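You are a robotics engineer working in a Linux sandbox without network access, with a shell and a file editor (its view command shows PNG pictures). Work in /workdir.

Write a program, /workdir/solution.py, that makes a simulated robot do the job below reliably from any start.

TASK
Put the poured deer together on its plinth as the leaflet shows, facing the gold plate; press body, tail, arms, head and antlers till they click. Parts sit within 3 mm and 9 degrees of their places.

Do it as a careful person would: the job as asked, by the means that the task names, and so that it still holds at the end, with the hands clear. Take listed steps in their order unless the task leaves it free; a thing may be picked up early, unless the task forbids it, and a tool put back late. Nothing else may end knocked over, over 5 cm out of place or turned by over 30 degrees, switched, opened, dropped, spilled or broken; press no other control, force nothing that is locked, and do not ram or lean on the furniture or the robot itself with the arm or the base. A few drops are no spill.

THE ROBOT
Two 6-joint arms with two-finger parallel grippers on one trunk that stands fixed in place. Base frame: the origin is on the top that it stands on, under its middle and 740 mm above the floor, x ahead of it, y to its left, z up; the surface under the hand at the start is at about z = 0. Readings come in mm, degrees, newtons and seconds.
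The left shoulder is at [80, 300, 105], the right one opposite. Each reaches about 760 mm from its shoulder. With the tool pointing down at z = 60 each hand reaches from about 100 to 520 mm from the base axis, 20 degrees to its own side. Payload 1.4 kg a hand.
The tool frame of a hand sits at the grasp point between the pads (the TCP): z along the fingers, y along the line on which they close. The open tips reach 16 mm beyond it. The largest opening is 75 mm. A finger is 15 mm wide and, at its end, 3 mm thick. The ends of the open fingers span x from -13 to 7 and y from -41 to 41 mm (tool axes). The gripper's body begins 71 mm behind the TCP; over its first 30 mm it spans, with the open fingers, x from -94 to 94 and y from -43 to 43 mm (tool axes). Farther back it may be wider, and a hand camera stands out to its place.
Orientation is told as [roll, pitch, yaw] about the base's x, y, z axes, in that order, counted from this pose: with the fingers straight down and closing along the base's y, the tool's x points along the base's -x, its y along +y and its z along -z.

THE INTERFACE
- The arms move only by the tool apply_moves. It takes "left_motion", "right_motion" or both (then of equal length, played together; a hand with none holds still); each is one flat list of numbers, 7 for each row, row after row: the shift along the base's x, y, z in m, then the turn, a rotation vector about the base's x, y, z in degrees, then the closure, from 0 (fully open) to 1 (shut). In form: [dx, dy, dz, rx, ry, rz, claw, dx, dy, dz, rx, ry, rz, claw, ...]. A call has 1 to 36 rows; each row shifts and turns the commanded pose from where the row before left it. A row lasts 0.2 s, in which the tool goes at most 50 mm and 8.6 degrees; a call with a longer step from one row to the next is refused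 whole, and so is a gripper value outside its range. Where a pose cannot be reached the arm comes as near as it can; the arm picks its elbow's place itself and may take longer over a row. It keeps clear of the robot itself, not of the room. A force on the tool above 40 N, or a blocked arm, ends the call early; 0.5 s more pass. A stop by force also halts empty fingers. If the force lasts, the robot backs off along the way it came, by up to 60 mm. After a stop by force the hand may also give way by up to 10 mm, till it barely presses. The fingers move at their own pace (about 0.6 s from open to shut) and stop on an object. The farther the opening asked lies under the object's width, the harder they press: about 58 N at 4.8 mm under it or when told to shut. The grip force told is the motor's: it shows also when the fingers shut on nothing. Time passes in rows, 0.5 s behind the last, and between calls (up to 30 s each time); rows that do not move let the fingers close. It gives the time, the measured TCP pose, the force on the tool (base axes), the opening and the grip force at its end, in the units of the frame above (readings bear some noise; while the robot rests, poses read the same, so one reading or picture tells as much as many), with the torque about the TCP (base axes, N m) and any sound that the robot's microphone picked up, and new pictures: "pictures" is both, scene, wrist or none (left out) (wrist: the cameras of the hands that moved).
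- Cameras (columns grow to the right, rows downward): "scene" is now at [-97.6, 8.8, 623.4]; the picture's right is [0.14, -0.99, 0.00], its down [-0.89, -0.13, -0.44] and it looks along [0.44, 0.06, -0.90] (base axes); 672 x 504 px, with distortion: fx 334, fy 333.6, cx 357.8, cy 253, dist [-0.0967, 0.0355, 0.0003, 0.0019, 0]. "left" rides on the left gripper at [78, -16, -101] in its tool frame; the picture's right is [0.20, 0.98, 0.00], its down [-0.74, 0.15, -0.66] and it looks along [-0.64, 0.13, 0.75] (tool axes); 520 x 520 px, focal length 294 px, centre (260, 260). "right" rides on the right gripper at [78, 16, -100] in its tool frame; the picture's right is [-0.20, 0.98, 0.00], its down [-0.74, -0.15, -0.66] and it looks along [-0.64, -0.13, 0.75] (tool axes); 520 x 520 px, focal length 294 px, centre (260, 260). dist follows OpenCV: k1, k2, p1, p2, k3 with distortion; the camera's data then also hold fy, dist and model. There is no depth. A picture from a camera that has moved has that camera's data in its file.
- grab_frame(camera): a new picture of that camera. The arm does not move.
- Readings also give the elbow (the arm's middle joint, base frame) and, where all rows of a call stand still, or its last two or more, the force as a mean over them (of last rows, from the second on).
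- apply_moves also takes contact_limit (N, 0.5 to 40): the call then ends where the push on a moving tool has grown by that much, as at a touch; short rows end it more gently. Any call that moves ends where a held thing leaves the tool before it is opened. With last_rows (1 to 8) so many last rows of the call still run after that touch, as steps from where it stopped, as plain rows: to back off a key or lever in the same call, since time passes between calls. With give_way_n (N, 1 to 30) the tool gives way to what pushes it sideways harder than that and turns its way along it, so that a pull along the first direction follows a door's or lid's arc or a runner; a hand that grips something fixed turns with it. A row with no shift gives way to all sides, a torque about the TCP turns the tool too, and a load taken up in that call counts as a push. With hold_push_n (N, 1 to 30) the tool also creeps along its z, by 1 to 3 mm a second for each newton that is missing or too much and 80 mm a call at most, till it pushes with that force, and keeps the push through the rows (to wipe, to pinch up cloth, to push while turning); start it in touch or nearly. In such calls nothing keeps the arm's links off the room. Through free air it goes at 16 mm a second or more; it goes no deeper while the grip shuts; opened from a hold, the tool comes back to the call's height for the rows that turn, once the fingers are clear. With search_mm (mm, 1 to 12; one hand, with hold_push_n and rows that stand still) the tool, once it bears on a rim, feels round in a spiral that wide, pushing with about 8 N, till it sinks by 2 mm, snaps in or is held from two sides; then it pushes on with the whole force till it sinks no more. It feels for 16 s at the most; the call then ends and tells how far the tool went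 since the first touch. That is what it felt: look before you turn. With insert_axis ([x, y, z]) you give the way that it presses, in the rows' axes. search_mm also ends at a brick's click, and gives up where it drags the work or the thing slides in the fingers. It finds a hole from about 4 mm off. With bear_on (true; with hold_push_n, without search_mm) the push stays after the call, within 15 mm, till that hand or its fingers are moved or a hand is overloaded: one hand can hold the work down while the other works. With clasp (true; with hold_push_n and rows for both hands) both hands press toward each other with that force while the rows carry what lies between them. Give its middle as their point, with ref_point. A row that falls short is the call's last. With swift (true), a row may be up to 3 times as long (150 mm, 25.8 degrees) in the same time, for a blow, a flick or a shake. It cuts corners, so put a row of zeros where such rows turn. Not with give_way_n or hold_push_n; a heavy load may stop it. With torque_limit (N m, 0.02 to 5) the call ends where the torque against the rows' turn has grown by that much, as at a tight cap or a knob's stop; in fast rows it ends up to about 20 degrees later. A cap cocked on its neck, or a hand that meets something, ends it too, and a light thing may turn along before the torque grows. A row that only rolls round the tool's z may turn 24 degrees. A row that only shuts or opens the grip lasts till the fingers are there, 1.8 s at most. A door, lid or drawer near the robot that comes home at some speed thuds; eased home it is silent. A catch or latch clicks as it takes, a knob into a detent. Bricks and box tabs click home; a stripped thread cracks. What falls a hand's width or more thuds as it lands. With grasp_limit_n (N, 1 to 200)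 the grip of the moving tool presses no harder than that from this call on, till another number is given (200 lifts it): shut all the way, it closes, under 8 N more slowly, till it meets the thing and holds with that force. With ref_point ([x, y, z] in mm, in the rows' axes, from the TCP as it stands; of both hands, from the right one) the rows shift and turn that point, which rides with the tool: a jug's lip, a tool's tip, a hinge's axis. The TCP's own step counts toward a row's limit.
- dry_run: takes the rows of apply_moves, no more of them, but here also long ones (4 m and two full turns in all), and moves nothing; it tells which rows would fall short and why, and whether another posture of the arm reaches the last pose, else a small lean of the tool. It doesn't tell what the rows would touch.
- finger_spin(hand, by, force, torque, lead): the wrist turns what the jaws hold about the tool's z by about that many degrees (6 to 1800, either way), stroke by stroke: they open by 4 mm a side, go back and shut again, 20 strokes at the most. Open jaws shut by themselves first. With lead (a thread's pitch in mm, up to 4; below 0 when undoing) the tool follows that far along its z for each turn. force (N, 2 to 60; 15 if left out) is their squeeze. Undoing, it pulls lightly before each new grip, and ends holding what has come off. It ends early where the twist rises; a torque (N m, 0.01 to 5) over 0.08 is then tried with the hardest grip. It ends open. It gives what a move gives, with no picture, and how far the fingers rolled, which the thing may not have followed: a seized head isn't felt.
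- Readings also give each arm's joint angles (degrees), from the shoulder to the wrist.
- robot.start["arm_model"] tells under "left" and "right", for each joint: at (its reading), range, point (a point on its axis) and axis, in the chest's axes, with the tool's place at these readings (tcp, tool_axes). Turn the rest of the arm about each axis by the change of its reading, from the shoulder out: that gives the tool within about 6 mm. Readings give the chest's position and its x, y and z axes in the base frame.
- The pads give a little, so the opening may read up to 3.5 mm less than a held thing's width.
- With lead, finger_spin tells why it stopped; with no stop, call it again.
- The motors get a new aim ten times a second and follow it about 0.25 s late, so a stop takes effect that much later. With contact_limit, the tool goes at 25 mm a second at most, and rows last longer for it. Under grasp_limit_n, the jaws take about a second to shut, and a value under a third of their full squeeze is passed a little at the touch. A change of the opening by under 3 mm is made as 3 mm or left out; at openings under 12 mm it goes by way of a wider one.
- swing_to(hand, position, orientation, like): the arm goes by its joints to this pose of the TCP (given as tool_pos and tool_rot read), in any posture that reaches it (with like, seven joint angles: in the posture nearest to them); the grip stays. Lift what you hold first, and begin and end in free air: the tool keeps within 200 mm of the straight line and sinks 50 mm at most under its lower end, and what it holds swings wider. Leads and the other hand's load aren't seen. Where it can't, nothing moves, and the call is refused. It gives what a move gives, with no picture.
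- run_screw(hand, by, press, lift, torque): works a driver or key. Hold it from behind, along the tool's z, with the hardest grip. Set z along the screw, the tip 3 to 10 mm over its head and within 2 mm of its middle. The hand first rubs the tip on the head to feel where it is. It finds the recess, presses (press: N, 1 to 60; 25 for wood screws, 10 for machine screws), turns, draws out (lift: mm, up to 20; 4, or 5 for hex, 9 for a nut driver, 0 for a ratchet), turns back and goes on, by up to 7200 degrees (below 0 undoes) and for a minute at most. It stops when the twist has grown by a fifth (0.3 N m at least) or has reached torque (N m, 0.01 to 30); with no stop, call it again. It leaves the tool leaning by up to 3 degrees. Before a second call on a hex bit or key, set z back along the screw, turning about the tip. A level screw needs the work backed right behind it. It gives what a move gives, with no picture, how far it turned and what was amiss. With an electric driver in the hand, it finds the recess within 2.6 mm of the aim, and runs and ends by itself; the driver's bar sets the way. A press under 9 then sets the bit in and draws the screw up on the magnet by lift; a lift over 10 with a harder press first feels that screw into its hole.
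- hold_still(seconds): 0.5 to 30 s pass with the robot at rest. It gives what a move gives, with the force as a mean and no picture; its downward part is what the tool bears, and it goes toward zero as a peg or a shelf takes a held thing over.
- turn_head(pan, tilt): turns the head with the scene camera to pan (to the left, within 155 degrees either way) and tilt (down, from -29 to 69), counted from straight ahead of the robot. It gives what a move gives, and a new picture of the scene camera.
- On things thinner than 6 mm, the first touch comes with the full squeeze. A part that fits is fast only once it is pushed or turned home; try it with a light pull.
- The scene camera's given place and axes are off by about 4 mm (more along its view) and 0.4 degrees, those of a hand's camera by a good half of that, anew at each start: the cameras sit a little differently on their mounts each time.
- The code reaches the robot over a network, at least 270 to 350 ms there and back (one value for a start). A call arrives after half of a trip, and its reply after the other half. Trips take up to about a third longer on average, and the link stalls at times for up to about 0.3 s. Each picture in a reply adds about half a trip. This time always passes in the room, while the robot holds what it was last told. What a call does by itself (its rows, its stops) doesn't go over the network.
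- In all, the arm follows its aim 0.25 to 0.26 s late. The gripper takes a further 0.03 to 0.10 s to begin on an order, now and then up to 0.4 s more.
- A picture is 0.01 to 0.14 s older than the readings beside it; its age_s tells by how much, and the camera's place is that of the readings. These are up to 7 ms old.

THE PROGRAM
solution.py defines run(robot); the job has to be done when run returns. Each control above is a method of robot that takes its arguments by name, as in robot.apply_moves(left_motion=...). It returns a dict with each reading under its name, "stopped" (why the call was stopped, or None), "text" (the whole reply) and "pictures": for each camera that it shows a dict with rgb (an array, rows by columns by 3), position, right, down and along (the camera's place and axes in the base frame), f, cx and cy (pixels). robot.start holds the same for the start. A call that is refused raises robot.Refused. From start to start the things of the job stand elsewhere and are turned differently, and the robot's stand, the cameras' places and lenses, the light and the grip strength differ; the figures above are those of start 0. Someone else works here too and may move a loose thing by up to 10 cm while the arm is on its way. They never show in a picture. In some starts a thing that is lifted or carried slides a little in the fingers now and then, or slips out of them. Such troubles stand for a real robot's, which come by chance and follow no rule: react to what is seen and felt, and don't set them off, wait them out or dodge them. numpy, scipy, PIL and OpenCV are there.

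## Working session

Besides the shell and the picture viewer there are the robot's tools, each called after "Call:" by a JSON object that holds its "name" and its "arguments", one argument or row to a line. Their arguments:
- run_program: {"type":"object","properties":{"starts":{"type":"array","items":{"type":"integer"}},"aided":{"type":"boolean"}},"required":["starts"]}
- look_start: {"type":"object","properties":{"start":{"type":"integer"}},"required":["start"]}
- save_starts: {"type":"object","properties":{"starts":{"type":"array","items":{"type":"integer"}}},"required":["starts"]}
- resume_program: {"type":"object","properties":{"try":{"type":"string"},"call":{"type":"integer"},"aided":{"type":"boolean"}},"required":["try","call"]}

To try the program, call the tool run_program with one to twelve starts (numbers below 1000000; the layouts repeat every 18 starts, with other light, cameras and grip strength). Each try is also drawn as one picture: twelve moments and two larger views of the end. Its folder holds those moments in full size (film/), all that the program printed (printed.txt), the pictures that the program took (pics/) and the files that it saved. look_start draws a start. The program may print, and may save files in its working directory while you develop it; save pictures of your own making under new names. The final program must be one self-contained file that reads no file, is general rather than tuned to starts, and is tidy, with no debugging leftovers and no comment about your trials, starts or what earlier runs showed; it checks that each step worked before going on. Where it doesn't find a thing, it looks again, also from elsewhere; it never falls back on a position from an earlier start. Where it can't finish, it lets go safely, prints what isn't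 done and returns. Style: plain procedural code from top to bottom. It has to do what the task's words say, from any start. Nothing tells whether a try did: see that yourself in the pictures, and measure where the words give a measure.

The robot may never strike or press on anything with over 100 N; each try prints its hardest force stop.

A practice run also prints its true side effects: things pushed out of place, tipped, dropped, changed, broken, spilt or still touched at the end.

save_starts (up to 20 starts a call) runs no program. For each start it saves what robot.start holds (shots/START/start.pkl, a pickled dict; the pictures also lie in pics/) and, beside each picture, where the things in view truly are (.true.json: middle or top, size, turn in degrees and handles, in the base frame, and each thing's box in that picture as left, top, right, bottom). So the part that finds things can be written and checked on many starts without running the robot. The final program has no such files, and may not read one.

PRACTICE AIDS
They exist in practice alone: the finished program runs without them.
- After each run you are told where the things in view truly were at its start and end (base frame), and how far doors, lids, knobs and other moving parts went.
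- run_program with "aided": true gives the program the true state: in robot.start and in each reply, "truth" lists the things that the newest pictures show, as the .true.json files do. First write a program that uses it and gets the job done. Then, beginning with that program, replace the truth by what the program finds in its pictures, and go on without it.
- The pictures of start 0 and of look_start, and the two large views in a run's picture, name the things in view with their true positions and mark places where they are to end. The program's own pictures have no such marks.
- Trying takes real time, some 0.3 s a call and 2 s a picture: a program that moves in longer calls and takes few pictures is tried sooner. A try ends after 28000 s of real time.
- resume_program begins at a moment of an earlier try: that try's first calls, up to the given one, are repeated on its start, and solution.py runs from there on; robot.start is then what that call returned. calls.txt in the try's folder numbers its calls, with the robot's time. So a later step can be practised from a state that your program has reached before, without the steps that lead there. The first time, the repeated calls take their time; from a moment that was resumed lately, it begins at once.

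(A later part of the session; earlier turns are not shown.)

```bash
cd /workdir && wc -l src/*.py dev/*.py && cat src/10_geometry.py src/15_kinematics.py src/20_shapes.py
```

```text
   118 src/10_geometry.py
   105 src/15_kinematics.py
   164 src/20_shapes.py
   195 src/30_vision.py
   250 src/40_belief.py
   120 src/50_room.py
   149 src/52_finding.py
    72 src/55_grasps.py
   251 src/60_plans.py
   183 src/70_moves.py
   267 src/75_looking.py
   262 src/80_handling.py
   137 src/90_job.py
    56 dev/ba.py
     4 dev/base.py
    25 dev/carve.py
    24 dev/carve2.py
    24 dev/col.py
    13 dev/crop.py
    73 dev/debug.py
    25 dev/e1.py
    17 dev/e10.py
    17 dev/e11.py
    17 dev/e12.py
    24 dev/e2.py
    23 dev/e3.py
    21 dev/e4.py
    25 dev/e5.py
    25 dev/e5b.py
    18 dev/e6.py
     7 dev/e7.py
    18 dev/e8.py
    30 dev/e9.py
     4 dev/ed.py
    14 dev/err1.py
    33 dev/err2.py
    60 dev/fing.py
    17 dev/fit1.py
    29 dev/fit2.py
     5 dev/full.py
     7 dev/hist.py
    19 dev/k1.py
    37 dev/lib0.py
    23 dev/logs.py
    19 dev/mkr.py
    18 dev/mont.py
    29 dev/mv0.py
    21 dev/r1.py
    11 dev/r2.py
    40 dev/shapes.py
     9 dev/show.py
    29 dev/stats.py
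    19 dev/t1.py
    18 dev/t10.py
     5 dev/t11.py
    12 dev/t12.py
    32 dev/t13.py
    10 dev/t14.py
    16 dev/t15.py
    19 dev/t2.py
    13 dev/t3.py
     5 dev/t4.py
    44 dev/t5.py
    13 dev/t6.py
     8 dev/t7.py
     9 dev/t8.py
     9 dev/t9.py
    14 dev/tfind.py
    13 dev/tile.py
    50 dev/util.py
    22 dev/why.py
  3514 total
from copy import deepcopy
from functools import cache
from itertools import product

import cv2
import numpy as np
from scipy.ndimage import map_coordinates
from scipy.sparse.csgraph import dijkstra
from scipy.spatial import ConvexHull
from scipy.spatial.transform import Rotation

# ---------------------------------------------------------------- geometry
# Lengths are in mm and angles in degrees. A pose is a 4 x 4 matrix.

UP = np.array([0.0, 0.0, 1.0])


def unit(v):
    return np.asarray(v, float) / np.linalg.norm(v)


def turn(vector):
    """The rotation matrix of a rotation vector."""
    return cv2.Rodrigues(np.radians(np.asarray(vector, float)))[0]


def turn_vector(R):
    return Rotation.from_matrix(R[:3, :3]).as_rotvec(degrees=True)


def frame(at=(0, 0, 0), R=np.eye(3)):
    T = np.eye(4)
    T[:3, :3], T[:3, 3] = R, at
    return T


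def standing(x, y, z=0.0, yaw=0.0):
    return frame((x, y, z), turn((0, 0, yaw)))


def inverse(T):
    return frame(-T[:3, :3].T @ T[:3, 3], T[:3, :3].T)


def apply(T, points):
    return np.asarray(points, float) @ T[:3, :3].T + T[:3, 3]


def nudged(T, step):
    """T shifted by step[:3] and turned about its own origin by step[3:], in the outer axes."""
    T = T.copy()
    T[..., :3, 3] += step[:3]
    T[..., :3, :3] = turn(step[3:6]) @ T[..., :3, :3]
    return T


def raised(T, height):
    return frame((0, 0, height)) @ T


def backed(T, length):
    return T @ frame((0, 0, -length))


def difference(A, B):
    """The step that nudges B onto A."""
    return np.r_[A[:3, 3] - B[:3, 3], turn_vector(A[:3, :3] @ B[:3, :3].T)]


def heading(v):
    return np.degrees(np.arctan2(v[1], v[0]))


def wrapped(angle):
    return (angle + 180) % 360 - 180


def angle_between(a, b):
    return np.degrees(np.arccos(np.clip(unit(a) @ unit(b), -1, 1)))


# ---------------------------------------------------------------- convex solids


def ring(z, a, b=None, at=(0, 0), n=48):
    t = np.arange(n) * 2 * np.pi / n
    return np.c_[at[0] + a * np.cos(t), at[1] + (b or a) * np.sin(t), np.full(n, z)]


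def loft(*rings, at=(0, 0), n=48):
    """A solid through level ellipses, each given as (z, half width[, half depth])."""
    return np.vstack([ring(*r, at=at, n=n) for r in rings])


def egg(centre, radii, lean=(0, 0, 0), lowest=-88):
    t = np.radians(np.linspace(lowest, 88, 17))
    ball = loft(*zip(np.sin(t), np.cos(t)), n=24)
    return (ball * radii) @ turn(lean).T + centre


def oblong(z, a, b, at=(0, 0)):
    return np.array([(at[0] + i * a, at[1] + j * b, z) for i, j in ((1, 1), (-1, 1), (-1, -1), (1, -1))])


def block(*levels, at=(0, 0)):
    """A solid through level rectangles, each given as (z, half width, half depth)."""
    return np.vstack([oblong(*level, at=at) for level in levels])


def make_shape(solids, marks=()):
    """solids: (colour, corners) of convex pieces; marks: (colour, outline) of spots that face upward."""
    pieces, first = [], 0
    for is_solid, group in ((True, solids), (False, marks)):
        for colour, corners in group:
            planes = np.unique(ConvexHull(corners).equations.round(4), axis=0) if is_solid else None
            pieces.append({"colour": colour, "index": np.arange(first, first + len(corners)), "planes": planes})
            first += len(corners)
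    return {"pieces": pieces, "corners": np.vstack([c for _, c in (*solids, *marks)])}
# ---------------------------------------------------------------- the robot's arms

HANDS = ("left", "right")
SIDE = {"left": 1, "right": -1}
FINGERS_DOWN = np.diag([-1.0, 1.0, -1.0])
SHOULDER_OUT, UPPER_ARM, FOREARM, FOREARM_BEND, WRIST_LINK = 20.1, 264.0, 252.0, 13.73, 73.6
WRIST_IN_TOOL = np.array([-44.0, 0.0, -166.5])
JOINT_LOW = np.array([-100.0, -70, 26, -88, 22, -118])
JOINT_HIGH = np.array([125.0, 100, 163, 88, 158, 118])
JOINT_SPRINGS = np.radians([80, 80, 80, 10, 10, 10])  # N m for each degree that a joint lags behind its command
MOST_LAG = 15.5


def other(hand):
    return "right" if hand == "left" else "left"


def arm_base(hand):
    return np.array([60.0, 300.0 * SIDE[hand], 105.0])


def about(axis, degrees):
    """Rotation matrices about x, y or z (0, 1, 2), for one angle or an array of them."""
    c, s = np.cos(np.radians(degrees)), np.sin(np.radians(degrees))
    R = np.zeros(np.shape(degrees) + (3, 3))
    i, j = (axis + 1) % 3, (axis + 2) % 3
    R[..., axis, axis], R[..., i, i], R[..., j, j], R[..., j, i], R[..., i, j] = 1, c, c, s, -s
    return R


def tool_axes(azimuth, tilt):
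    """Fingers tilted from straight down toward the azimuth, with the camera on the side away from it."""
    return about(2, azimuth) @ about(1, -tilt) @ FINGERS_DOWN


def arm_points(hand, q):
    """Shoulder, elbow, end of the forearm and wrist, and the tool's pose, at the joint angles q[..., 6]."""
    q1, q2, q3, q4, q5, q6 = np.moveaxis(q, -1, 0)
    plane = about(2, -SIDE[hand] * q1)
    link = plane @ about(1, q2 + q3 + q4 - 180)
    shoulder = arm_base(hand) + SHOULDER_OUT * plane[..., 0]
    elbow = shoulder + UPPER_ARM * (plane @ about(1, q2))[..., 2]
    forearm_end = elbow + FOREARM * (plane @ about(1, q2 + q3 - FOREARM_BEND))[..., 2]
    wrist = forearm_end - WRIST_LINK * link[..., 2]
    T = np.zeros(np.shape(q1) + (4, 4))
    T[..., :3, :3] = link @ about(0, SIDE[hand] * (q5 - 90)) @ about(2, SIDE[hand] * q6) @ FINGERS_DOWN
    T[..., :3, 3] = wrist - T[..., :3, :3] @ WRIST_IN_TOOL
    T[..., 3, 3] = 1
    return np.stack([shoulder, elbow, forearm_end, wrist], -2), T


def tool_at(hand, q):
    return arm_points(hand, q)[1]


def joints_for(hand, T):
    """The joint angles for the tool poses T[..., 4, 4]; poses out of reach get an elbow angle out of range."""
    wrist = T[..., :3, 3] + T[..., :3, :3] @ WRIST_IN_TOOL - arm_base(hand)
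    swing = np.degrees(np.arctan2(wrist[..., 1], wrist[..., 0]))
    M = about(2, -swing) @ T[..., :3, :3] @ FINGERS_DOWN
    pitch = np.arctan2(M[..., 0, 2], M[..., 2, 2])
    sideways = -np.degrees(np.arcsin(np.clip(M[..., 1, 2], -1, 1)))
    roll = np.degrees(np.arctan2(M[..., 1, 0], M[..., 1, 1]))
    out = np.hypot(wrist[..., 0], wrist[..., 1]) - SHOULDER_OUT + WRIST_LINK * np.sin(pitch)
    high = wrist[..., 2] + WRIST_LINK * np.cos(pitch)
    cosine = (out ** 2 + high ** 2 - UPPER_ARM ** 2 - FOREARM ** 2) / (2 * UPPER_ARM * FOREARM)
    bend = np.arccos(np.clip(cosine, -1, 1))
    q2 = np.degrees(np.arctan2(out, high) - np.arctan2(FOREARM * np.sin(bend), UPPER_ARM + FOREARM * np.cos(bend)))
    q3 = np.degrees(bend) + FOREARM_BEND - 100 * np.maximum(cosine - 1, 0)
    side = SIDE[hand]
    return np.stack([-side * swing, q2, q3, np.degrees(pitch) + 180 - q2 - q3, 90 + side * sideways, side * roll], -1)


def joint_room(q):
    """How far the joints are from their stops, from a straight elbow, and from folding the hand onto the upper arm."""
    points, T = arm_points("left", q)
    upper, camera = points[..., 1, :] - points[..., 0, :], T[..., :3, :] @ (83, -17, -109, 1) - points[..., 0, :]
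    along = np.clip((camera * upper).sum(-1, keepdims=True) / UPPER_ARM ** 2, 0, 1)
    fold = q[..., 2] + q[..., 3] + 0.7 * np.maximum(q[..., 2] - 145, 0) + 0.25 * np.maximum(np.abs(q[..., 4] - 90) - 35, 0)
    folded = np.minimum(204 - fold, (np.linalg.norm(camera - along * upper, axis=-1) - 63) / 2)
    return np.minimum(np.minimum(q - JOINT_LOW, JOINT_HIGH - q).min(-1), folded)


def gravity_load(hand, q):
    """Roughly the torques (N m) that the arm's own weight puts on joints 2 to 5."""
    (shoulder, elbow, forearm_end, wrist), T = arm_points(hand, q)
    masses = ((1.4, (shoulder + elbow) / 2), (1.0, (elbow + forearm_end) / 2), (0.8, wrist), (0.7, wrist + 90 * T[:3, 2]))
    across = about(2, -SIDE[hand] * q[0])[:, 1]
    axes = (across, across, across, SIDE[hand] * np.cross(across, unit(forearm_end - wrist)))
    return np.array([sum(0.0098 * m * np.cross(UP, at - joint) @ axes[i] for m, at in masses[i:])
                     for i, joint in enumerate((shoulder, elbow, forearm_end, wrist))])


def push_torques(hand, q, point):
    """The joints' torques (N m) for each newton with which the tool presses straight down at a point of its frame."""
    rows = np.stack([tool_at(hand, q + step)[..., 2, :] for step in np.vstack([np.zeros(6), 0.01 * np.eye(6)])])
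    heights = (rows[..., :3] * point).sum(-1) + rows[..., 3]
    return np.moveaxis(heights[0] - heights[1:], 0, -1) / np.radians(0.01) / 1000


def hardest_push(hand, q, point):
    """The force (N) at which a joint lags too far behind its command, or that command meets its stop."""
    lag = push_torques(hand, q, point) / JOINT_SPRINGS
    allowed = np.minimum(np.where(lag > 0, JOINT_HIGH - q, q - JOINT_LOW), MOST_LAG)
    return (allowed / (np.abs(lag) + 1e-6)).min(-1)
# ---------------------------------------------------------------- the deer kit
# In each part's frame z is up, the deer's front is toward -y, and the face it sits on is at z = 0.

PEG = block((0, 2.5, 5), (-7, 2.5, 5), (-9, 1.5, 4))
BOTH = (-1, 1)
POSTS, POST_HEIGHT = (-84, -42, 0, 42, 84), 44


def plinth_shape():
    pins = [("steel", loft((13.6, 3), (63, 3), (64.8, 1.4), at=(17 * s, 0), n=16)) for s in BOTH]
    return make_shape([("black", loft((0, 53), (11.5, 53), (13.6, 50.9), n=96)), *pins],
                      [("brass", oblong(14.1, 16, 5.4, (0, -40.6)))])


def leg_shape():
    return make_shape([("purple", loft((0, 13.9), (2.1, 15.5), (21.2, 14.8), (36, 13.05)))], [("hole", ring(36, 3.3, n=16))])


def body_shape():
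    trunk = loft((0, 30.8, 21.6), (7.1, 35.25, 24.7), (16.2, 36, 25.3), (33.4, 34.7, 24.3), (49, 32, 22.3))
    key = block((60.5, 6.1, 3.85), (71, 6.1, 3.85), (73, 4.4, 2.15))
    return make_shape(
        [("teal", trunk), ("teal", loft((49, 9.1), (60.5, 9.1), n=24)), ("teal", key),
         ("teal", block((4.7, 8.9, 6), (15.85, 8.9, 6), at=(0, 30))), (None, egg((0, -24.6, 22), (10.5, 1.4, 8)))],
        [("hole", oblong(49, 2.65, 5.2, (24 * s, 0))) for s in BOTH] + [("hole", oblong(15.85, 5.1, 2.7, (0, 30)))])


def head_shape():
    skull = loft((0, 18.2, 11.2), (4.8, 26.2, 18.4), (13.1, 31.3, 21.9), (27.35, 31.95, 22.3), (40.6, 28.2, 19.7), (46, 23.1, 16))
    ears = [("pink", egg((36.8 * s, 2, 34.5), (10.9, 4.5, 5.5), (0, -27 * s, 0))) for s in BOTH]
    eyes = [("hole", egg((13.2 * s, -20, 29.7), (2.3, 1.3, 3.1))) for s in BOTH]
    face = [("white", egg((0, -20.75, 15.7), (12, 9.3, 8.7))), ("hole", egg((0, -29.5, 18.9), (3.8, 1.7, 2.9)))]
    return make_shape([("pink", skull), *ears, *eyes, *face], [("hole", oblong(46, 2.65, 5.15, (13 * s, 0))) for s in BOTH])


def collar_shape():
    return make_shape([("red", loft((0, 15.8), (12, 15.8))), ("brass", egg((0, -19.6, 6.2), (5.2,) * 3))])


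def tail_shape():
    return make_shape([("white", egg((0, 3.8, 10.5), (9.1, 8.1, 11.5))), ("white", PEG @ turn((0, 0, 90)).T)])


def arm_shape(colour):
    shoulder = egg((6.3, 0, 0), (13.1, 9.85, 11), lowest=0)
    limb = egg((20.6, 0, -12.5), (8.8, 9.4, 22.3), (0, -14.8, 0))
    return make_shape([(colour, solid) for solid in (shoulder, limb, PEG)])


def antler_shape(colour):
    tines = [egg((x, 0, z), (4.1, 4.1, length), (0, lean, 0))
             for x, z, length, lean in ((5.2, 25.3, 19.4, 14.1), (12.7, 23.3, 10.7, 61.4), (1.1, 33.9, 8.3, -34.5))]
    return make_shape([(colour, solid) for solid in (loft((0, 7), (8, 7), (11, 4.35), n=24), *tines, PEG)])


def rack_shape():
    posts = [("wood", block((6, 9, 9), (POST_HEIGHT, 9, 9), at=(x, 0))) for x in POSTS]
    return make_shape([("wood", block((0, 105, 35), (6, 105, 35))), *posts],
                      [("hole", oblong(POST_HEIGHT, 5.2, 2.7, (x, 0))) for x in POSTS])


def leaflet_shape():
    board = np.array([(210 * s, y, z) for s in BOTH for y, z in ((-96, 0), (55, 265), (62, 260), (-86, 0))], float)
    return make_shape([(None, board)])


SHAPES = {
    "plinth": plinth_shape(), "rack": rack_shape(), "leaflet": leaflet_shape(),
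    "first leg": leg_shape(), "second leg": leg_shape(), "body": body_shape(), "tail": tail_shape(),
    "orange arm": arm_shape("orange"), "green arm": arm_shape("green"), "collar": collar_shape(), "head": head_shape(),
    "gold antler": antler_shape("gold"), "blue antler": antler_shape("blue"),
}

# The leaflet's steps in their order: each part, what takes it, and its place on that.
PLACES = {
    "first leg": ("plinth", standing(-17, 0, 13.6)),
    "second leg": ("plinth", standing(17, 0, 13.6)),
    "body": ("plinth", standing(0, 0, 50.7)),
    "tail": ("body", standing(0, 30, 15.85)),
    "orange arm": ("body", standing(24, 0, 49)),
    "green arm": ("body", standing(-24, 0, 49, 180)),
    "collar": ("body", standing(0, 0, 49)),
    "head": ("body", standing(0, 0, 61)),
    "gold antler": ("head", standing(13, 0, 46)),
    "blue antler": ("head", standing(-13, 0, 46, 180)),
}

# How far above its place each kind of part first meets what takes it, and where the catch stops those that click.
MOUTH = {"leg": 51.2, "body": 14.1, "tail": 9, "arm": 9, "collar": 24, "head": 12, "antler": 9}
CATCH = {"body": 2.5, "tail": 2.5, "arm": 2.5, "head": 7.5, "antler": 2.5}
PEGGED = ("tail", "arm", "antler")

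# The ways in which each kind of thing can rest on the table, told by its direction that then points up.
RESTS = {
    "leg": [UP, (1, 0, 0.05), -UP],
    "body": [UP, (0, 1, 0), (0, -1, 0.35), (1, 0, 0), (-1, 0, 0)],
    "tail": [(0, 1, 0.1), (0, -1, 0.4), (1, 0, 0.3), (-1, 0, 0.3)],
    "arm": [(-0.13, 1, -0.08), (-0.13, -1, -0.08)],
    "collar": [UP],
    "head": [UP, (0, -1, 0), -UP, (0, 1, -0.5), (0, 1, 0.7)],
    "antler": [(0, 1, 0.1), (0, -1, 0.1)],
}


def kind_of(name):
    return name.split()[-1]


def colour_of(name):
    return SHAPES[name]["pieces"][0]["colour"]


def middle_of(name, pose):
    corners = apply(pose, SHAPES[name]["corners"])
    return (corners.min(0) + corners.max(0)) / 2


def rest_pose(name, up):
    """A thing resting on the table over the origin, with its direction up pointing upward."""
    T = frame(R=Rotation.align_vectors([UP], [unit(up)])[0].as_matrix())
    return frame((*-middle_of(name, T)[:2], -apply(T, SHAPES[name]["corners"])[:, 2].min())) @ T


def post_poses(name):
    """The poses in which a part with a peg can stand in the rack."""
    return [standing(x, 0, POST_HEIGHT, yaw) for x in POSTS for yaw in ((0, 180) if name == "tail" else (90, -90))]


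# ---------------------------------------------------------------- the gripper

# Cuts across a finger, in the tool's frame: z, front x, back x, and inner and outer y counted from the pad.
FINGER_CUTS = np.array([
    (16.2, 2.0, -2.0, 0, 1.7), (15.2, 4.65, -4.4, 0, 2.75), (6.7, 5.2, -12.65, 0, 4.3), (-9.3, 4.95, -26.9, 0.55, 7.05),
    (-24.3, 5.8, -40.6, 1.65, 12.2), (-37.3, 5.45, -53.1, 2.45, 18.1), (-49.3, 7.4, -82.6, 3.15, 22), (-64, 8, -94, 3.15, 25)])


def finger_shape(side):
    cuts = [[(x, side * y, z) for x in (front, back) for y in (inner, outer)] for z, front, back, inner, outer in FINGER_CUTS]
    return make_shape([("black", np.array(a + b)) for a, b in zip(cuts, cuts[1:])])


def finger_balls():
    balls = []
    for z in (14.8, 11, 6.5, 1.5, -4, -10, -17, -25, -34, -45, -56):
        front, back, inner, outer = (np.interp(-z, -FINGER_CUTS[:, 0], column) for column in FINGER_CUTS.T[1:])
        radius = (outer - inner) / 2
        for x in np.linspace(front - radius, back + radius, min(6, int((front - back) / 4.5) + 1)):
            balls.append((x, inner + radius, z, radius))
    return np.array(balls)


FINGERS = {side: finger_shape(side) for side in BOTH}
PALM = make_shape([(None, block((-54, 52, 46), (-100, 52, 46), at=(-44, 0)))])
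FINGER_BALLS = finger_balls()
WRIST = make_shape([(None, block((-58, 54, 48), (-86, 54, 48), at=(-44, 0))), (None, loft((-86, 48), (-215, 48), at=(-44, 0), n=12)),
                    (None, block((-88, 55, 36), (-135, 55, 36), at=(50, 0)))])


def hand_balls(hand, width):
    """Balls (x, y, z, radius) that fill the gripper and its camera, in the tool's frame."""
    fingers = [(FINGER_BALLS + (0, width / 2, 0, 0)) * (1, side, 1, 1) for side in BOTH]
    palm = [(x, y, -70, 16) for x in (-82, -56, -30, -5) for y in (-33, -11, 11, 33)]
    camera = [(x, -SIDE[hand] * (x + 44) / 7.6, x / 5 - 126, radius) for x, radius in ((12, 9), (32, 9), (52, 9), (83, 18))]
    return np.vstack([*fingers, palm, camera, [(-44, 0, z, 42) for z in (-105, -135, -166)]])
```

```bash
cd /workdir && cat src/30_vision.py src/40_belief.py
```

```text
# ---------------------------------------------------------------- pictures

# Hue, its tolerance, and the saturations at which a pixel begins to count and counts fully.
TINTS = {
    "red": (-2, 14, 0.30, 0.55),
    "orange": (35, 17, 0.30, 0.60),
    "gold": (41, 14, 0.42, 0.65),
    "brass": (44, 20, 0.16, 0.34),
    "wood": (34, 11, 0.14, 0.28),
    "green": (118, 36, 0.07, 0.20),
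    "teal": (184, 26, 0.06, 0.17),
    "blue": (230, 16, 0.25, 0.50),
    "purple": (269, 24, 0.08, 0.22),
    "pink": (-28, 24, 0.05, 0.15),
}


def make_view(picture):
    """A camera's picture, balanced so that the table comes out neutral and about 1 bright."""
    rgb = picture["rgb"].astype(np.float32) + 4
    some = rgb[::4, ::4].reshape(-1, 3)
    plain = some[(some.max(1) < 1.45 * some.min(1)) & (some.mean(1) > 90) & (some.max(1) < 250)]
    if len(plain) < 50:
        plain = some
    level = plain.mean(1, keepdims=True)
    rgb /= (np.median(plain / level, axis=0) * np.median(level)).astype(np.float32)
    broad = cv2.medianBlur(np.clip(rgb[::8, ::8].mean(2) * 128, 0, 255).astype(np.uint8), 15)
    broad = cv2.GaussianBlur(np.maximum(broad / np.float32(128), 1), (0, 0), 3)
    rgb /= cv2.resize(broad, rgb.shape[1::-1])[..., None]
    axes = np.array([picture["right"], picture["down"], picture["along"]], float).T
    return {
        "rgb": rgb,
        "pose": frame(picture["position"], Rotation.from_matrix(axes).as_matrix()),
        "focal": np.array([picture["f"], picture.get("fy", picture["f"])]),
        "centre": np.array([picture["cx"], picture["cy"]]) - 0.5,
        "dist": picture.get("dist"),
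    }


def project(view, points):
    """Pixels of points that are given in the camera's frame."""
    p = points[..., :2] / np.maximum(points[..., 2:], 1.0)
    if view["dist"] is not None:
        k1, k2, p1, p2, k3 = view["dist"]
        x, y = np.moveaxis(np.clip(p, -1.6, 1.6), -1, 0)
        r2 = x * x + y * y
        k = 1 + r2 * (k1 + r2 * (k2 + r2 * k3))
        p = np.stack([x * k + 2 * p1 * x * y + p2 * (r2 + 2 * x * x), y * k + p1 * (r2 + 2 * y * y) + 2 * p2 * x * y], -1)
    return p * view["focal"] + view["centre"]


def pixel_ray(view, pixel):
    (fx, fy), (cx, cy) = view["focal"], view["centre"]
    K = np.array([[fx, 0, cx], [0, fy, cy], [0, 0, 1]])
    x, y = cv2.undistortPoints(np.array([[pixel]], float), K, view["dist"])[0, 0]
    return view["pose"][:3, :3] @ unit((x, y, 1))


def pixel_at_height(view, pixel, z):
    eye, ray = view["pose"][:3, 3], pixel_ray(view, pixel)
    return eye + ray * (z - eye[2]) / min(ray[2], -1e-3)


def likeness(rgb, colour):
    """How much each pixel has the colour, from 0 to 1."""
    r, g, b = np.moveaxis(rgb, -1, 0)
    top = np.maximum(np.maximum(r, g), b)
    x, y = r - (g + b) / 2, (g - b) * 0.866
    saturation = np.hypot(x, y) / (top + 0.05)
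    if colour in ("black", "hole"):
        return np.clip((0.85 - top) / 0.3, 0, 1) * (1 if colour == "hole" else np.clip(4 - 10 * saturation, 0, 1))
    if colour == "white":
        return np.clip((top - 0.6) / 0.8, 0, 1) * np.clip(2.2 - 10 * saturation, 0, 1)
    hue, tolerance, faint, full = TINTS[colour]
    off = np.abs(wrapped(np.degrees(np.arctan2(y, x)) - hue))
    return np.clip((saturation - faint) / (full - faint), 0, 1) * np.clip(3 - 2 * off / tolerance, 0, 1)


def sample(image, pixels):
    pixels = pixels.astype(np.float32)
    return cv2.remap(image, pixels[..., 0], pixels[..., 1], cv2.INTER_CUBIC, borderMode=cv2.BORDER_REPLICATE)


# ---------------------------------------------------------------- outlines of known shapes


def ray_span(planes, eye, points):
    """Where the rays from eye (0) through points (1) enter and leave a convex solid."""
    height = planes[:, :3] @ eye + planes[:, 3]
    slope = (points - eye) @ planes[:, :3].T
    t = -height / np.where(np.abs(slope) < 1e-9, 1e-9, slope)
    return np.where(slope < 0, t, 0).max(1), np.where(slope >= 0, t, 1e9).min(1)


def outlines(view, things, spacing=2.5):
    """The visible outline points of things, each given as (shape, pose in the camera's frame)."""
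    size = np.array(view["rgb"].shape[1::-1])
    rows, covers = [], []
    for number, (shape, T) in enumerate(things):
        in_camera = apply(T, shape["corners"])
        pixels = project(view, in_camera)
        for piece in shape["pieces"]:
            index = piece["index"]
            low, high = pixels[index].min(0), pixels[index].max(0)
            if in_camera[index, 2].min() < 10 or (high < 0).any() or (low > size).any():
                continue
            if piece["planes"] is not None:
                covers.append((number, piece, inverse(T), low - 4, high + 4))
            elif T[:3, 2] @ unit(in_camera[index[0]]) > -0.2:
                continue
            if piece["colour"] is None:
                continue
            a = index[cv2.convexHull(pixels[index].astype(np.float32), returnPoints=False)[:, 0]]
            b = np.roll(a, -1)
            side = pixels[b] - pixels[a]
            length = np.linalg.norm(side, axis=1) + 1e-9
            end = np.cumsum(length)
            along = np.arange(spacing / 2, end[-1], max(spacing, end[-1] / 160))
            k = np.searchsorted(end, along)
            share = 1 - (end[k] - along) / length[k]
            point = in_camera[a[k]] + (in_camera[b[k]] - in_camera[a[k]]) * share[:, None]
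            normal = side[k, ::-1] * (1, -1) / length[k, None]
            rows.append((np.full(len(k), number), np.full(len(k), id(piece)), np.full(len(k), piece["colour"], "U8"),
                         a[k], b[k], share, point, normal))
    if not rows:
        return None
    names = ("thing", "piece", "colour", "a", "b", "share", "point", "normal")
    line = {name: np.concatenate(column) for name, column in zip(names, zip(*rows))}
    pixel = line["pixel"] = project(view, line["point"])
    keep = ((pixel > 3) & (pixel < size - 4)).all(1)
    outward = np.c_[line["normal"], np.zeros(len(pixel))] * line["point"][:, 2:] / view["focal"][0]
    for number, piece, back, low, high in covers:
        near = np.flatnonzero(keep & ((pixel > low) & (pixel < high)).all(1) & (line["piece"] != id(piece)))
        if not len(near):
            continue
        for offset in (-1.5, 2.0):
            enter, leave = ray_span(piece["planes"], back[:3, 3], apply(back, line["point"][near] + offset * outward[near]))
            in_front = enter < np.where(line["colour"][near] == "hole", 0.96, 0.99)
            keep[near[(enter < leave) & (in_front | (offset > 0) & (line["colour"][near] == piece["colour"]))]] = False
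    return {name: column[keep] for name, column in line.items()} if keep.any() else None


def edge_scores(view, line, reach):
    """How well each spot along each outline point's normal does as that edge."""
    steps = np.arange(-reach - 3, reach + 3.01, 0.5)
    rgb = sample(view["rgb"], line["pixel"][:, None] + line["normal"][:, None] * steps[None, :, None])
    change = rgb[:, 7:-5] - rgb[:, 5:-7]
    grey = change.mean(2)
    strength = np.sqrt(grey ** 2 + 1.5 * ((change - grey[..., None]) ** 2).sum(2))
    fitness = np.full(strength.shape, 0.6)
    for colour in set(line["colour"]) - {"steel"}:
        rows = line["colour"] == colour
        like = likeness(rgb[rows], colour)
        inside, outside = (like[:, 1:-11] + like[:, 3:-9]) / 2, (like[:, 9:-3] + like[:, 11:-1]) / 2
        fitness[rows] = np.clip(inside - outside, 0, 1)
        if colour == "white":
            grey_inside = likeness(rgb[rows] / (rgb[rows].max(2, keepdims=True) + 0.05) * 1.5, colour)
            fitness[rows] = np.maximum(fitness[rows], 0.6 * grey_inside[:, 2:-10])
        if colour == "hole":
            strength[rows] = np.maximum(grey[rows], 0)
            fitness[rows] = inside * (1 - outside / 2)
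    return steps[6:-6], strength, fitness


def find_edges(view, line, reach):
    """For each outline point: how far along its normal the edge lies, and how sure that is."""
    steps, strength, fitness = edge_scores(view, line, reach)
    peak = np.zeros(strength.shape, bool)
    peak[:, 1:-1] = (strength[:, 1:-1] >= strength[:, :-2]) & (strength[:, 1:-1] > strength[:, 2:])
    score = peak * np.sqrt(np.minimum(strength, 0.5)) * fitness * np.minimum(strength / 0.08, 1)
    best = np.clip((score * np.exp(-0.7 * (steps / reach) ** 2)).argmax(1), 1, len(steps) - 2)
    rows = np.arange(len(best))
    before, at, after = (strength[rows, best + i] for i in (-1, 0, 1))
    fine = np.clip((after - before) / (2 * np.maximum(2 * at - before - after, 1e-6)), -0.5, 0.5)
    return steps[best] + 0.5 * fine, np.clip(score[rows, best] / 0.25, 0, 1)


def best_shift(view, line, radius):
    """The shift in pixels that lays the outline best on its colours, and how well it fits there (0 to 1)."""
    margin = radius + 6
    low = np.floor(line["pixel"].min(0)).astype(int) - 4
    size = np.ceil(line["pixel"].max(0)).astype(int) + 5 - low
    padded = cv2.copyMakeBorder(view["rgb"], *[margin] * 4, cv2.BORDER_CONSTANT, value=(1, 1, 1))
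    (x, y), (width, height) = low + margin - radius, size + 2 * radius
    window = padded[y:y + height, x:x + width]
    score = np.zeros((2 * radius + 1,) * 2, np.float32)
    for colour in set(line["colour"]) - {"steel"}:
        rows = line["colour"] == colour
        stencil = np.zeros(size[::-1], np.float32)
        for offset in (-2.5, -1.2, 1.2, 2.5):
            x, y = np.round(line["pixel"][rows] + offset * line["normal"][rows] - low).astype(int).T
            np.add.at(stencil, (y, x), -0.5 * np.sign(offset))
        score += cv2.matchTemplate(likeness(window, colour).astype(np.float32), stencil, cv2.TM_CCORR)
    _, best, _, at = cv2.minMaxLoc(score)
    return np.array(at) - radius, best / max((line["colour"] != "steel").sum(), 1)
# ---------------------------------------------------------------- what the robot believes
# One Kalman filter holds the errors of both arms and the poses of all things. Each thing's
# pose is kept relative to what carries it: the table, the plinth, the rack or a hand.

BASE, ZEROS, SAG, MOUNT, WOBBLE = slice(0, 6), slice(6, 12), slice(12, 16), slice(16, 22), slice(22, 28)
ARM_DOUBT = np.r_[6, 6, 4, 0.8, 0.8, 0.8, 1, 1, 1, 2.5, 2.5, 2, 0.03, 0.06, 0.3, 0.5,
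                  2.2, 2.2, 2.2, 0.3, 0.3, 0.3, 0.6, 0.6, 0.5, 0.12, 0.12, 0.12]
USUAL_SAG = (0.045, 0.05, 0.5, 0.9)
WIDE_SEARCH = 6

things = {}
hands = {}
belief = {}


def start_belief(reply):
    things.clear()
    slots = np.arange(2 * len(ARM_DOUBT) + 6 * len(SHAPES))
    belief["mean"], belief["cov"] = np.zeros(len(slots)), np.eye(len(slots))
    for number, hand in enumerate(HANDS):
        slot = slots[number * len(ARM_DOUBT):][:len(ARM_DOUBT)]
        read = read_pose(reply, hand)
        mount = inverse(read) @ make_view(reply["pictures"][hand])["pose"]
        hands[hand] = {"slot": slot, "read": read, "looked": read, "mount": mount,
                       "width": reply[hand + "_grip_width"], "closure": 0.0}
        belief["mean"][slot[SAG]] = USUAL_SAG
        belief["cov"][slot, slot] = ARM_DOUBT ** 2
    belief["slots"] = dict(zip(SHAPES, slots[2 * len(ARM_DOUBT):].reshape(-1, 6)))
    belief["clicks"] = 0


def copy_of_belief():
    return deepcopy((things, hands, belief))


def return_to(copy):
    for now, then in zip((things, hands, belief), deepcopy(copy)):
        now.clear()
        now.update(then)


def read_pose(reply, hand):
    R = Rotation.from_euler("xyz", reply[hand + "_tool_rot"], degrees=True).as_matrix()
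    return frame(reply[hand + "_tool_pos"], R @ FINGERS_DOWN)


def bent_joints(hand, q, error):
    return error[ZEROS] + np.r_[0, error[SAG] * gravity_load(hand, q), 0]


def base_error(hand, error):
    return nudged(frame(arm_base(hand)), error[BASE]) @ frame(-arm_base(hand))


def true_tool(hand, x):
    """Where the tool is, given where it is read and the arm's errors."""
    error = x[hands[hand]["slot"]]
    q = joints_for(hand, hands[hand]["read"])
    return nudged(base_error(hand, error) @ tool_at(hand, q + bent_joints(hand, q, error)), error[WOBBLE])


def arm_error(hand):
    return belief["mean"][hands[hand]["slot"]]


def joints_at(hand, T):
    """The true joint angles at which the tool truly is at T[..., 4, 4]."""
    return joints_for(hand, inverse(base_error(hand, arm_error(hand))) @ nudged(T, -arm_error(hand)[WOBBLE]))


def reading_at(hand, q):
    """The pose that is read when the joints truly are at q."""
    return tool_at(hand, q - bent_joints(hand, q - bent_joints(hand, q, arm_error(hand)), arm_error(hand)))


def pose_of(name, x=None):
    """The pose of a thing, of a hand's tool, or of a hand's camera, which is named (hand, "camera")."""
    x = belief["mean"] if x is None else x
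    if name is None:
        return np.eye(4)
    if name in HANDS:
        return true_tool(name, x)
    if isinstance(name, tuple):
        hand = hands[name[0]]
        return true_tool(name[0], x) @ nudged(hand["mount"], x[hand["slot"]][MOUNT])
    return pose_of(things[name]["on"], x) @ nudged(things[name]["pose"], x[belief["slots"][name]])


def poses_without(*names):
    return {name: pose_of(name) for name in things if name not in names}


def bottom_of(name):
    """The thing that carries the named one and is carried by no other thing."""
    return bottom_of(things[name]["on"]) if things[name]["on"] in things else name


def slots_of(name):
    if name is None:
        return np.zeros(0, int)
    if name in HANDS or isinstance(name, tuple):
        return hands[name if name in HANDS else name[0]]["slot"]
    return np.r_[belief["slots"][name], slots_of(things[name]["on"])]


def pose_slopes(name):
    """How the pose changes with each entry of the belief: shift and turn about the base frame's origin."""
    if name in things:
        slopes = pose_slopes(things[name]["on"])
        varied = belief["slots"][name]
    else:
        slopes = np.zeros((6, len(belief["mean"])))
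        varied = slots_of(name)
    back = inverse(pose_of(name))
    for i in varied:
        x = belief["mean"].copy()
        x[i] += 0.01
        D = pose_of(name, x) @ back
        slopes[:, i] = np.r_[D[:3, 3], D[2, 1], D[0, 2], D[1, 0]] / 0.01
    return slopes


def place_thing(name, on, pose, doubt):
    """Forget what was known of a thing and put it at pose on its carrier."""
    things[name] = {**things.get(name, {}), "on": on, "pose": pose}
    slot = belief["slots"][name]
    belief["mean"][slot] = belief["cov"][slot] = belief["cov"][:, slot] = 0
    belief["cov"][slot, slot] = np.square(doubt)


def add_doubt(name, doubt):
    slot = belief["slots"][name]
    belief["cov"][slot, slot] += np.square(doubt)


def fade_wobble(hand):
    """What the model of the arm leaves unexplained changes as the arm moves on."""
    step = difference(hands[hand]["read"], hands[hand]["looked"])
    kept = 0.97 * np.exp(-np.linalg.norm(step * (1, 1, 1, 3, 3, 3)) / 150)
    slot = hands[hand]["slot"][WOBBLE]
    belief["mean"][slot] *= kept
    belief["cov"][slot] *= kept
    belief["cov"][:, slot] *= kept
    belief["cov"][slot, slot] += (1 - kept ** 2) * ARM_DOUBT[WOBBLE] ** 2
    hands[hand]["looked"] = hands[hand]["read"]


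def fingers_of(hand):
    """Shape, carrier and pose on it of a hand's fingers."""
    return [(FINGERS[side], hand, frame((0, side * hands[hand]["width"] / 2, 0))) for side in BOTH] + [(PALM, hand, np.eye(4))]


def seen_outlines(hand, view, names):
    """The outlines, in a hand's picture, of the named things and of the fingers, with everything else hiding them."""
    back = inverse(pose_of((hand, "camera")))
    items = [(SHAPES[name], name, np.eye(4)) for name in things] + fingers_of(hand) + fingers_of(other(hand))
    poses = {name: back @ pose_of(name) for name in (*things, *HANDS)}
    line = outlines(view, [(shape, poses[name] @ T) for shape, name, T in items])
    if line is None:
        return {}
    owner = np.array([name for _, name, _ in items])[line["thing"]]
    owner[(owner == hand) & (apply(inverse(poses[hand]), line["point"])[:, 2] < -40)] = ""
    return {name: {key: column[owner == name] for key, column in line.items()}
            for name in names if (owner == name).sum() >= 12}


def pixel_slopes(hand, view, points, directions, slopes):
    """How the pixels of points (camera frame) move along directions; slopes is the thing's less the camera's."""
    camera = pose_of((hand, "camera"))
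    pull = np.c_[directions, -(directions * points[:, :2]).sum(1) / points[:, 2]] * view["focal"][0] / points[:, 2:]
    pull = pull @ camera[:3, :3].T
    return np.c_[pull, np.cross(apply(camera, points), pull)] @ slopes


def absorb(prior, rows, misses):
    """Set the belief to the prior, corrected by measurements that are scaled to unit noise."""
    mean, cov = prior
    A, b = np.vstack(rows), np.concatenate(misses)
    root = np.linalg.cholesky(cov + 1e-9 * np.eye(len(mean)))
    B = A @ root
    gain = root @ np.linalg.inv(np.eye(len(mean)) + B.T @ B)
    belief["mean"] = mean + gain @ (B.T @ (b + A @ (belief["mean"] - mean)))
    belief["cov"] = gain @ root.T


def match_roughly(hand, view, name, slopes):
    """Where a thing's place in the picture is in doubt, find it by its colours and pull the belief there.

    Gives the share of its outline that has to be met then: more after a wide search, and None where that could mislead.
    """
    line = seen_outlines(hand, view, [name]).get(name)
    if line is None:
        return None
    middle = line["point"].mean(0)
    A = pixel_slopes(hand, view, np.tile(middle, (2, 1)), np.eye(2), slopes)
    spread = np.sqrt(np.linalg.eigvalsh(A @ belief["cov"] @ A.T).max())
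    wide = spread * middle[2] / view["focal"][0] > WIDE_SEARCH and name in things and things[name]["on"] != hand
    if wide:
        pixels = project(view, apply(inverse(pose_of((hand, "camera"))) @ pose_of(name), SHAPES[name]["corners"]))
        if np.abs(pixels / view["centre"] - 1).max() > 1.1:
            return None
    if spread > 1.5:
        shift, fit = best_shift(view, line, int(min(3 * spread + 4, 90)))
        if fit > 0.25:
            absorb((belief["mean"], belief["cov"]), [A / 2], [shift / 2])
    return 0.58 if wide else 0.45


def match_edges(views, pairs, slopes, prior):
    """Fit the belief to the edges in the pictures. Tells, for pairs of a hand and a thing, which outline points were met."""
    for reach in (7, 5, 4, 3, 2, 2):
        rows, misses, met = [], [], {}
        for hand, view in views.items():
            for name, line in seen_outlines(hand, view, [name for seer, name in pairs if seer == hand]).items():
                offset, sure = find_edges(view, line, reach)
                weight = np.sqrt(sure / (1 + (offset / max(0.6, reach / 3)) ** 2))
                A = pixel_slopes(hand, view, line["point"], line["normal"], slopes[name] - slopes[hand, "camera"])
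                A, b = A * weight[:, None], offset * weight
                # Blur makes a whole outline look a little fat or lean, which must not count as depth.
                damping = (1 - 1 / np.sqrt(1 + 0.3 ** 2 * weight @ weight)) / max(weight @ weight, 1e-9)
                rows.append(A - damping * np.outer(weight, weight @ A))
                misses.append(b - damping * weight * (weight @ b))
                met[hand, name] = (sure > 0.3) & (np.abs(offset) < 1.2)
        if not rows:
            break
        absorb(prior, rows, misses)
    return met


def take_in(views, names):
    """Update the belief from hand pictures. Gives what match_edges gives, for the named things that were found."""
    for hand in views:
        fade_wobble(hand)
    prior = belief["mean"].copy(), belief["cov"].copy()
    slopes = {name: pose_slopes(name) for name in (*names, *[(hand, "camera") for hand in views])}
    sizes = {(hand, name): len(line["pixel"]) for hand, view in views.items() for name, line in seen_outlines(hand, view, names).items()}
    pairs = sorted(sizes, key=lambda pair: (pair[1] == "rack", -sizes[pair]))
    while True:
        needed = {(hand, name): match_roughly(hand, views[hand], name, slopes[name] - slopes[hand, "camera"]) for hand, name in pairs}
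        met = match_edges(views, [pair for pair in pairs if needed[pair]], slopes, prior)
        missed = [pair for pair in met if met[pair].mean() < needed[pair]]
        if not missed:
            break
        pairs.remove(min(missed, key=lambda pair: met[pair].mean()))
        belief["mean"], belief["cov"] = prior[0].copy(), prior[1].copy()
    for name in things:
        slot = belief["slots"][name]
        things[name]["pose"] = nudged(things[name]["pose"], belief["mean"][slot])
        belief["mean"][slot] = 0
    return met
```

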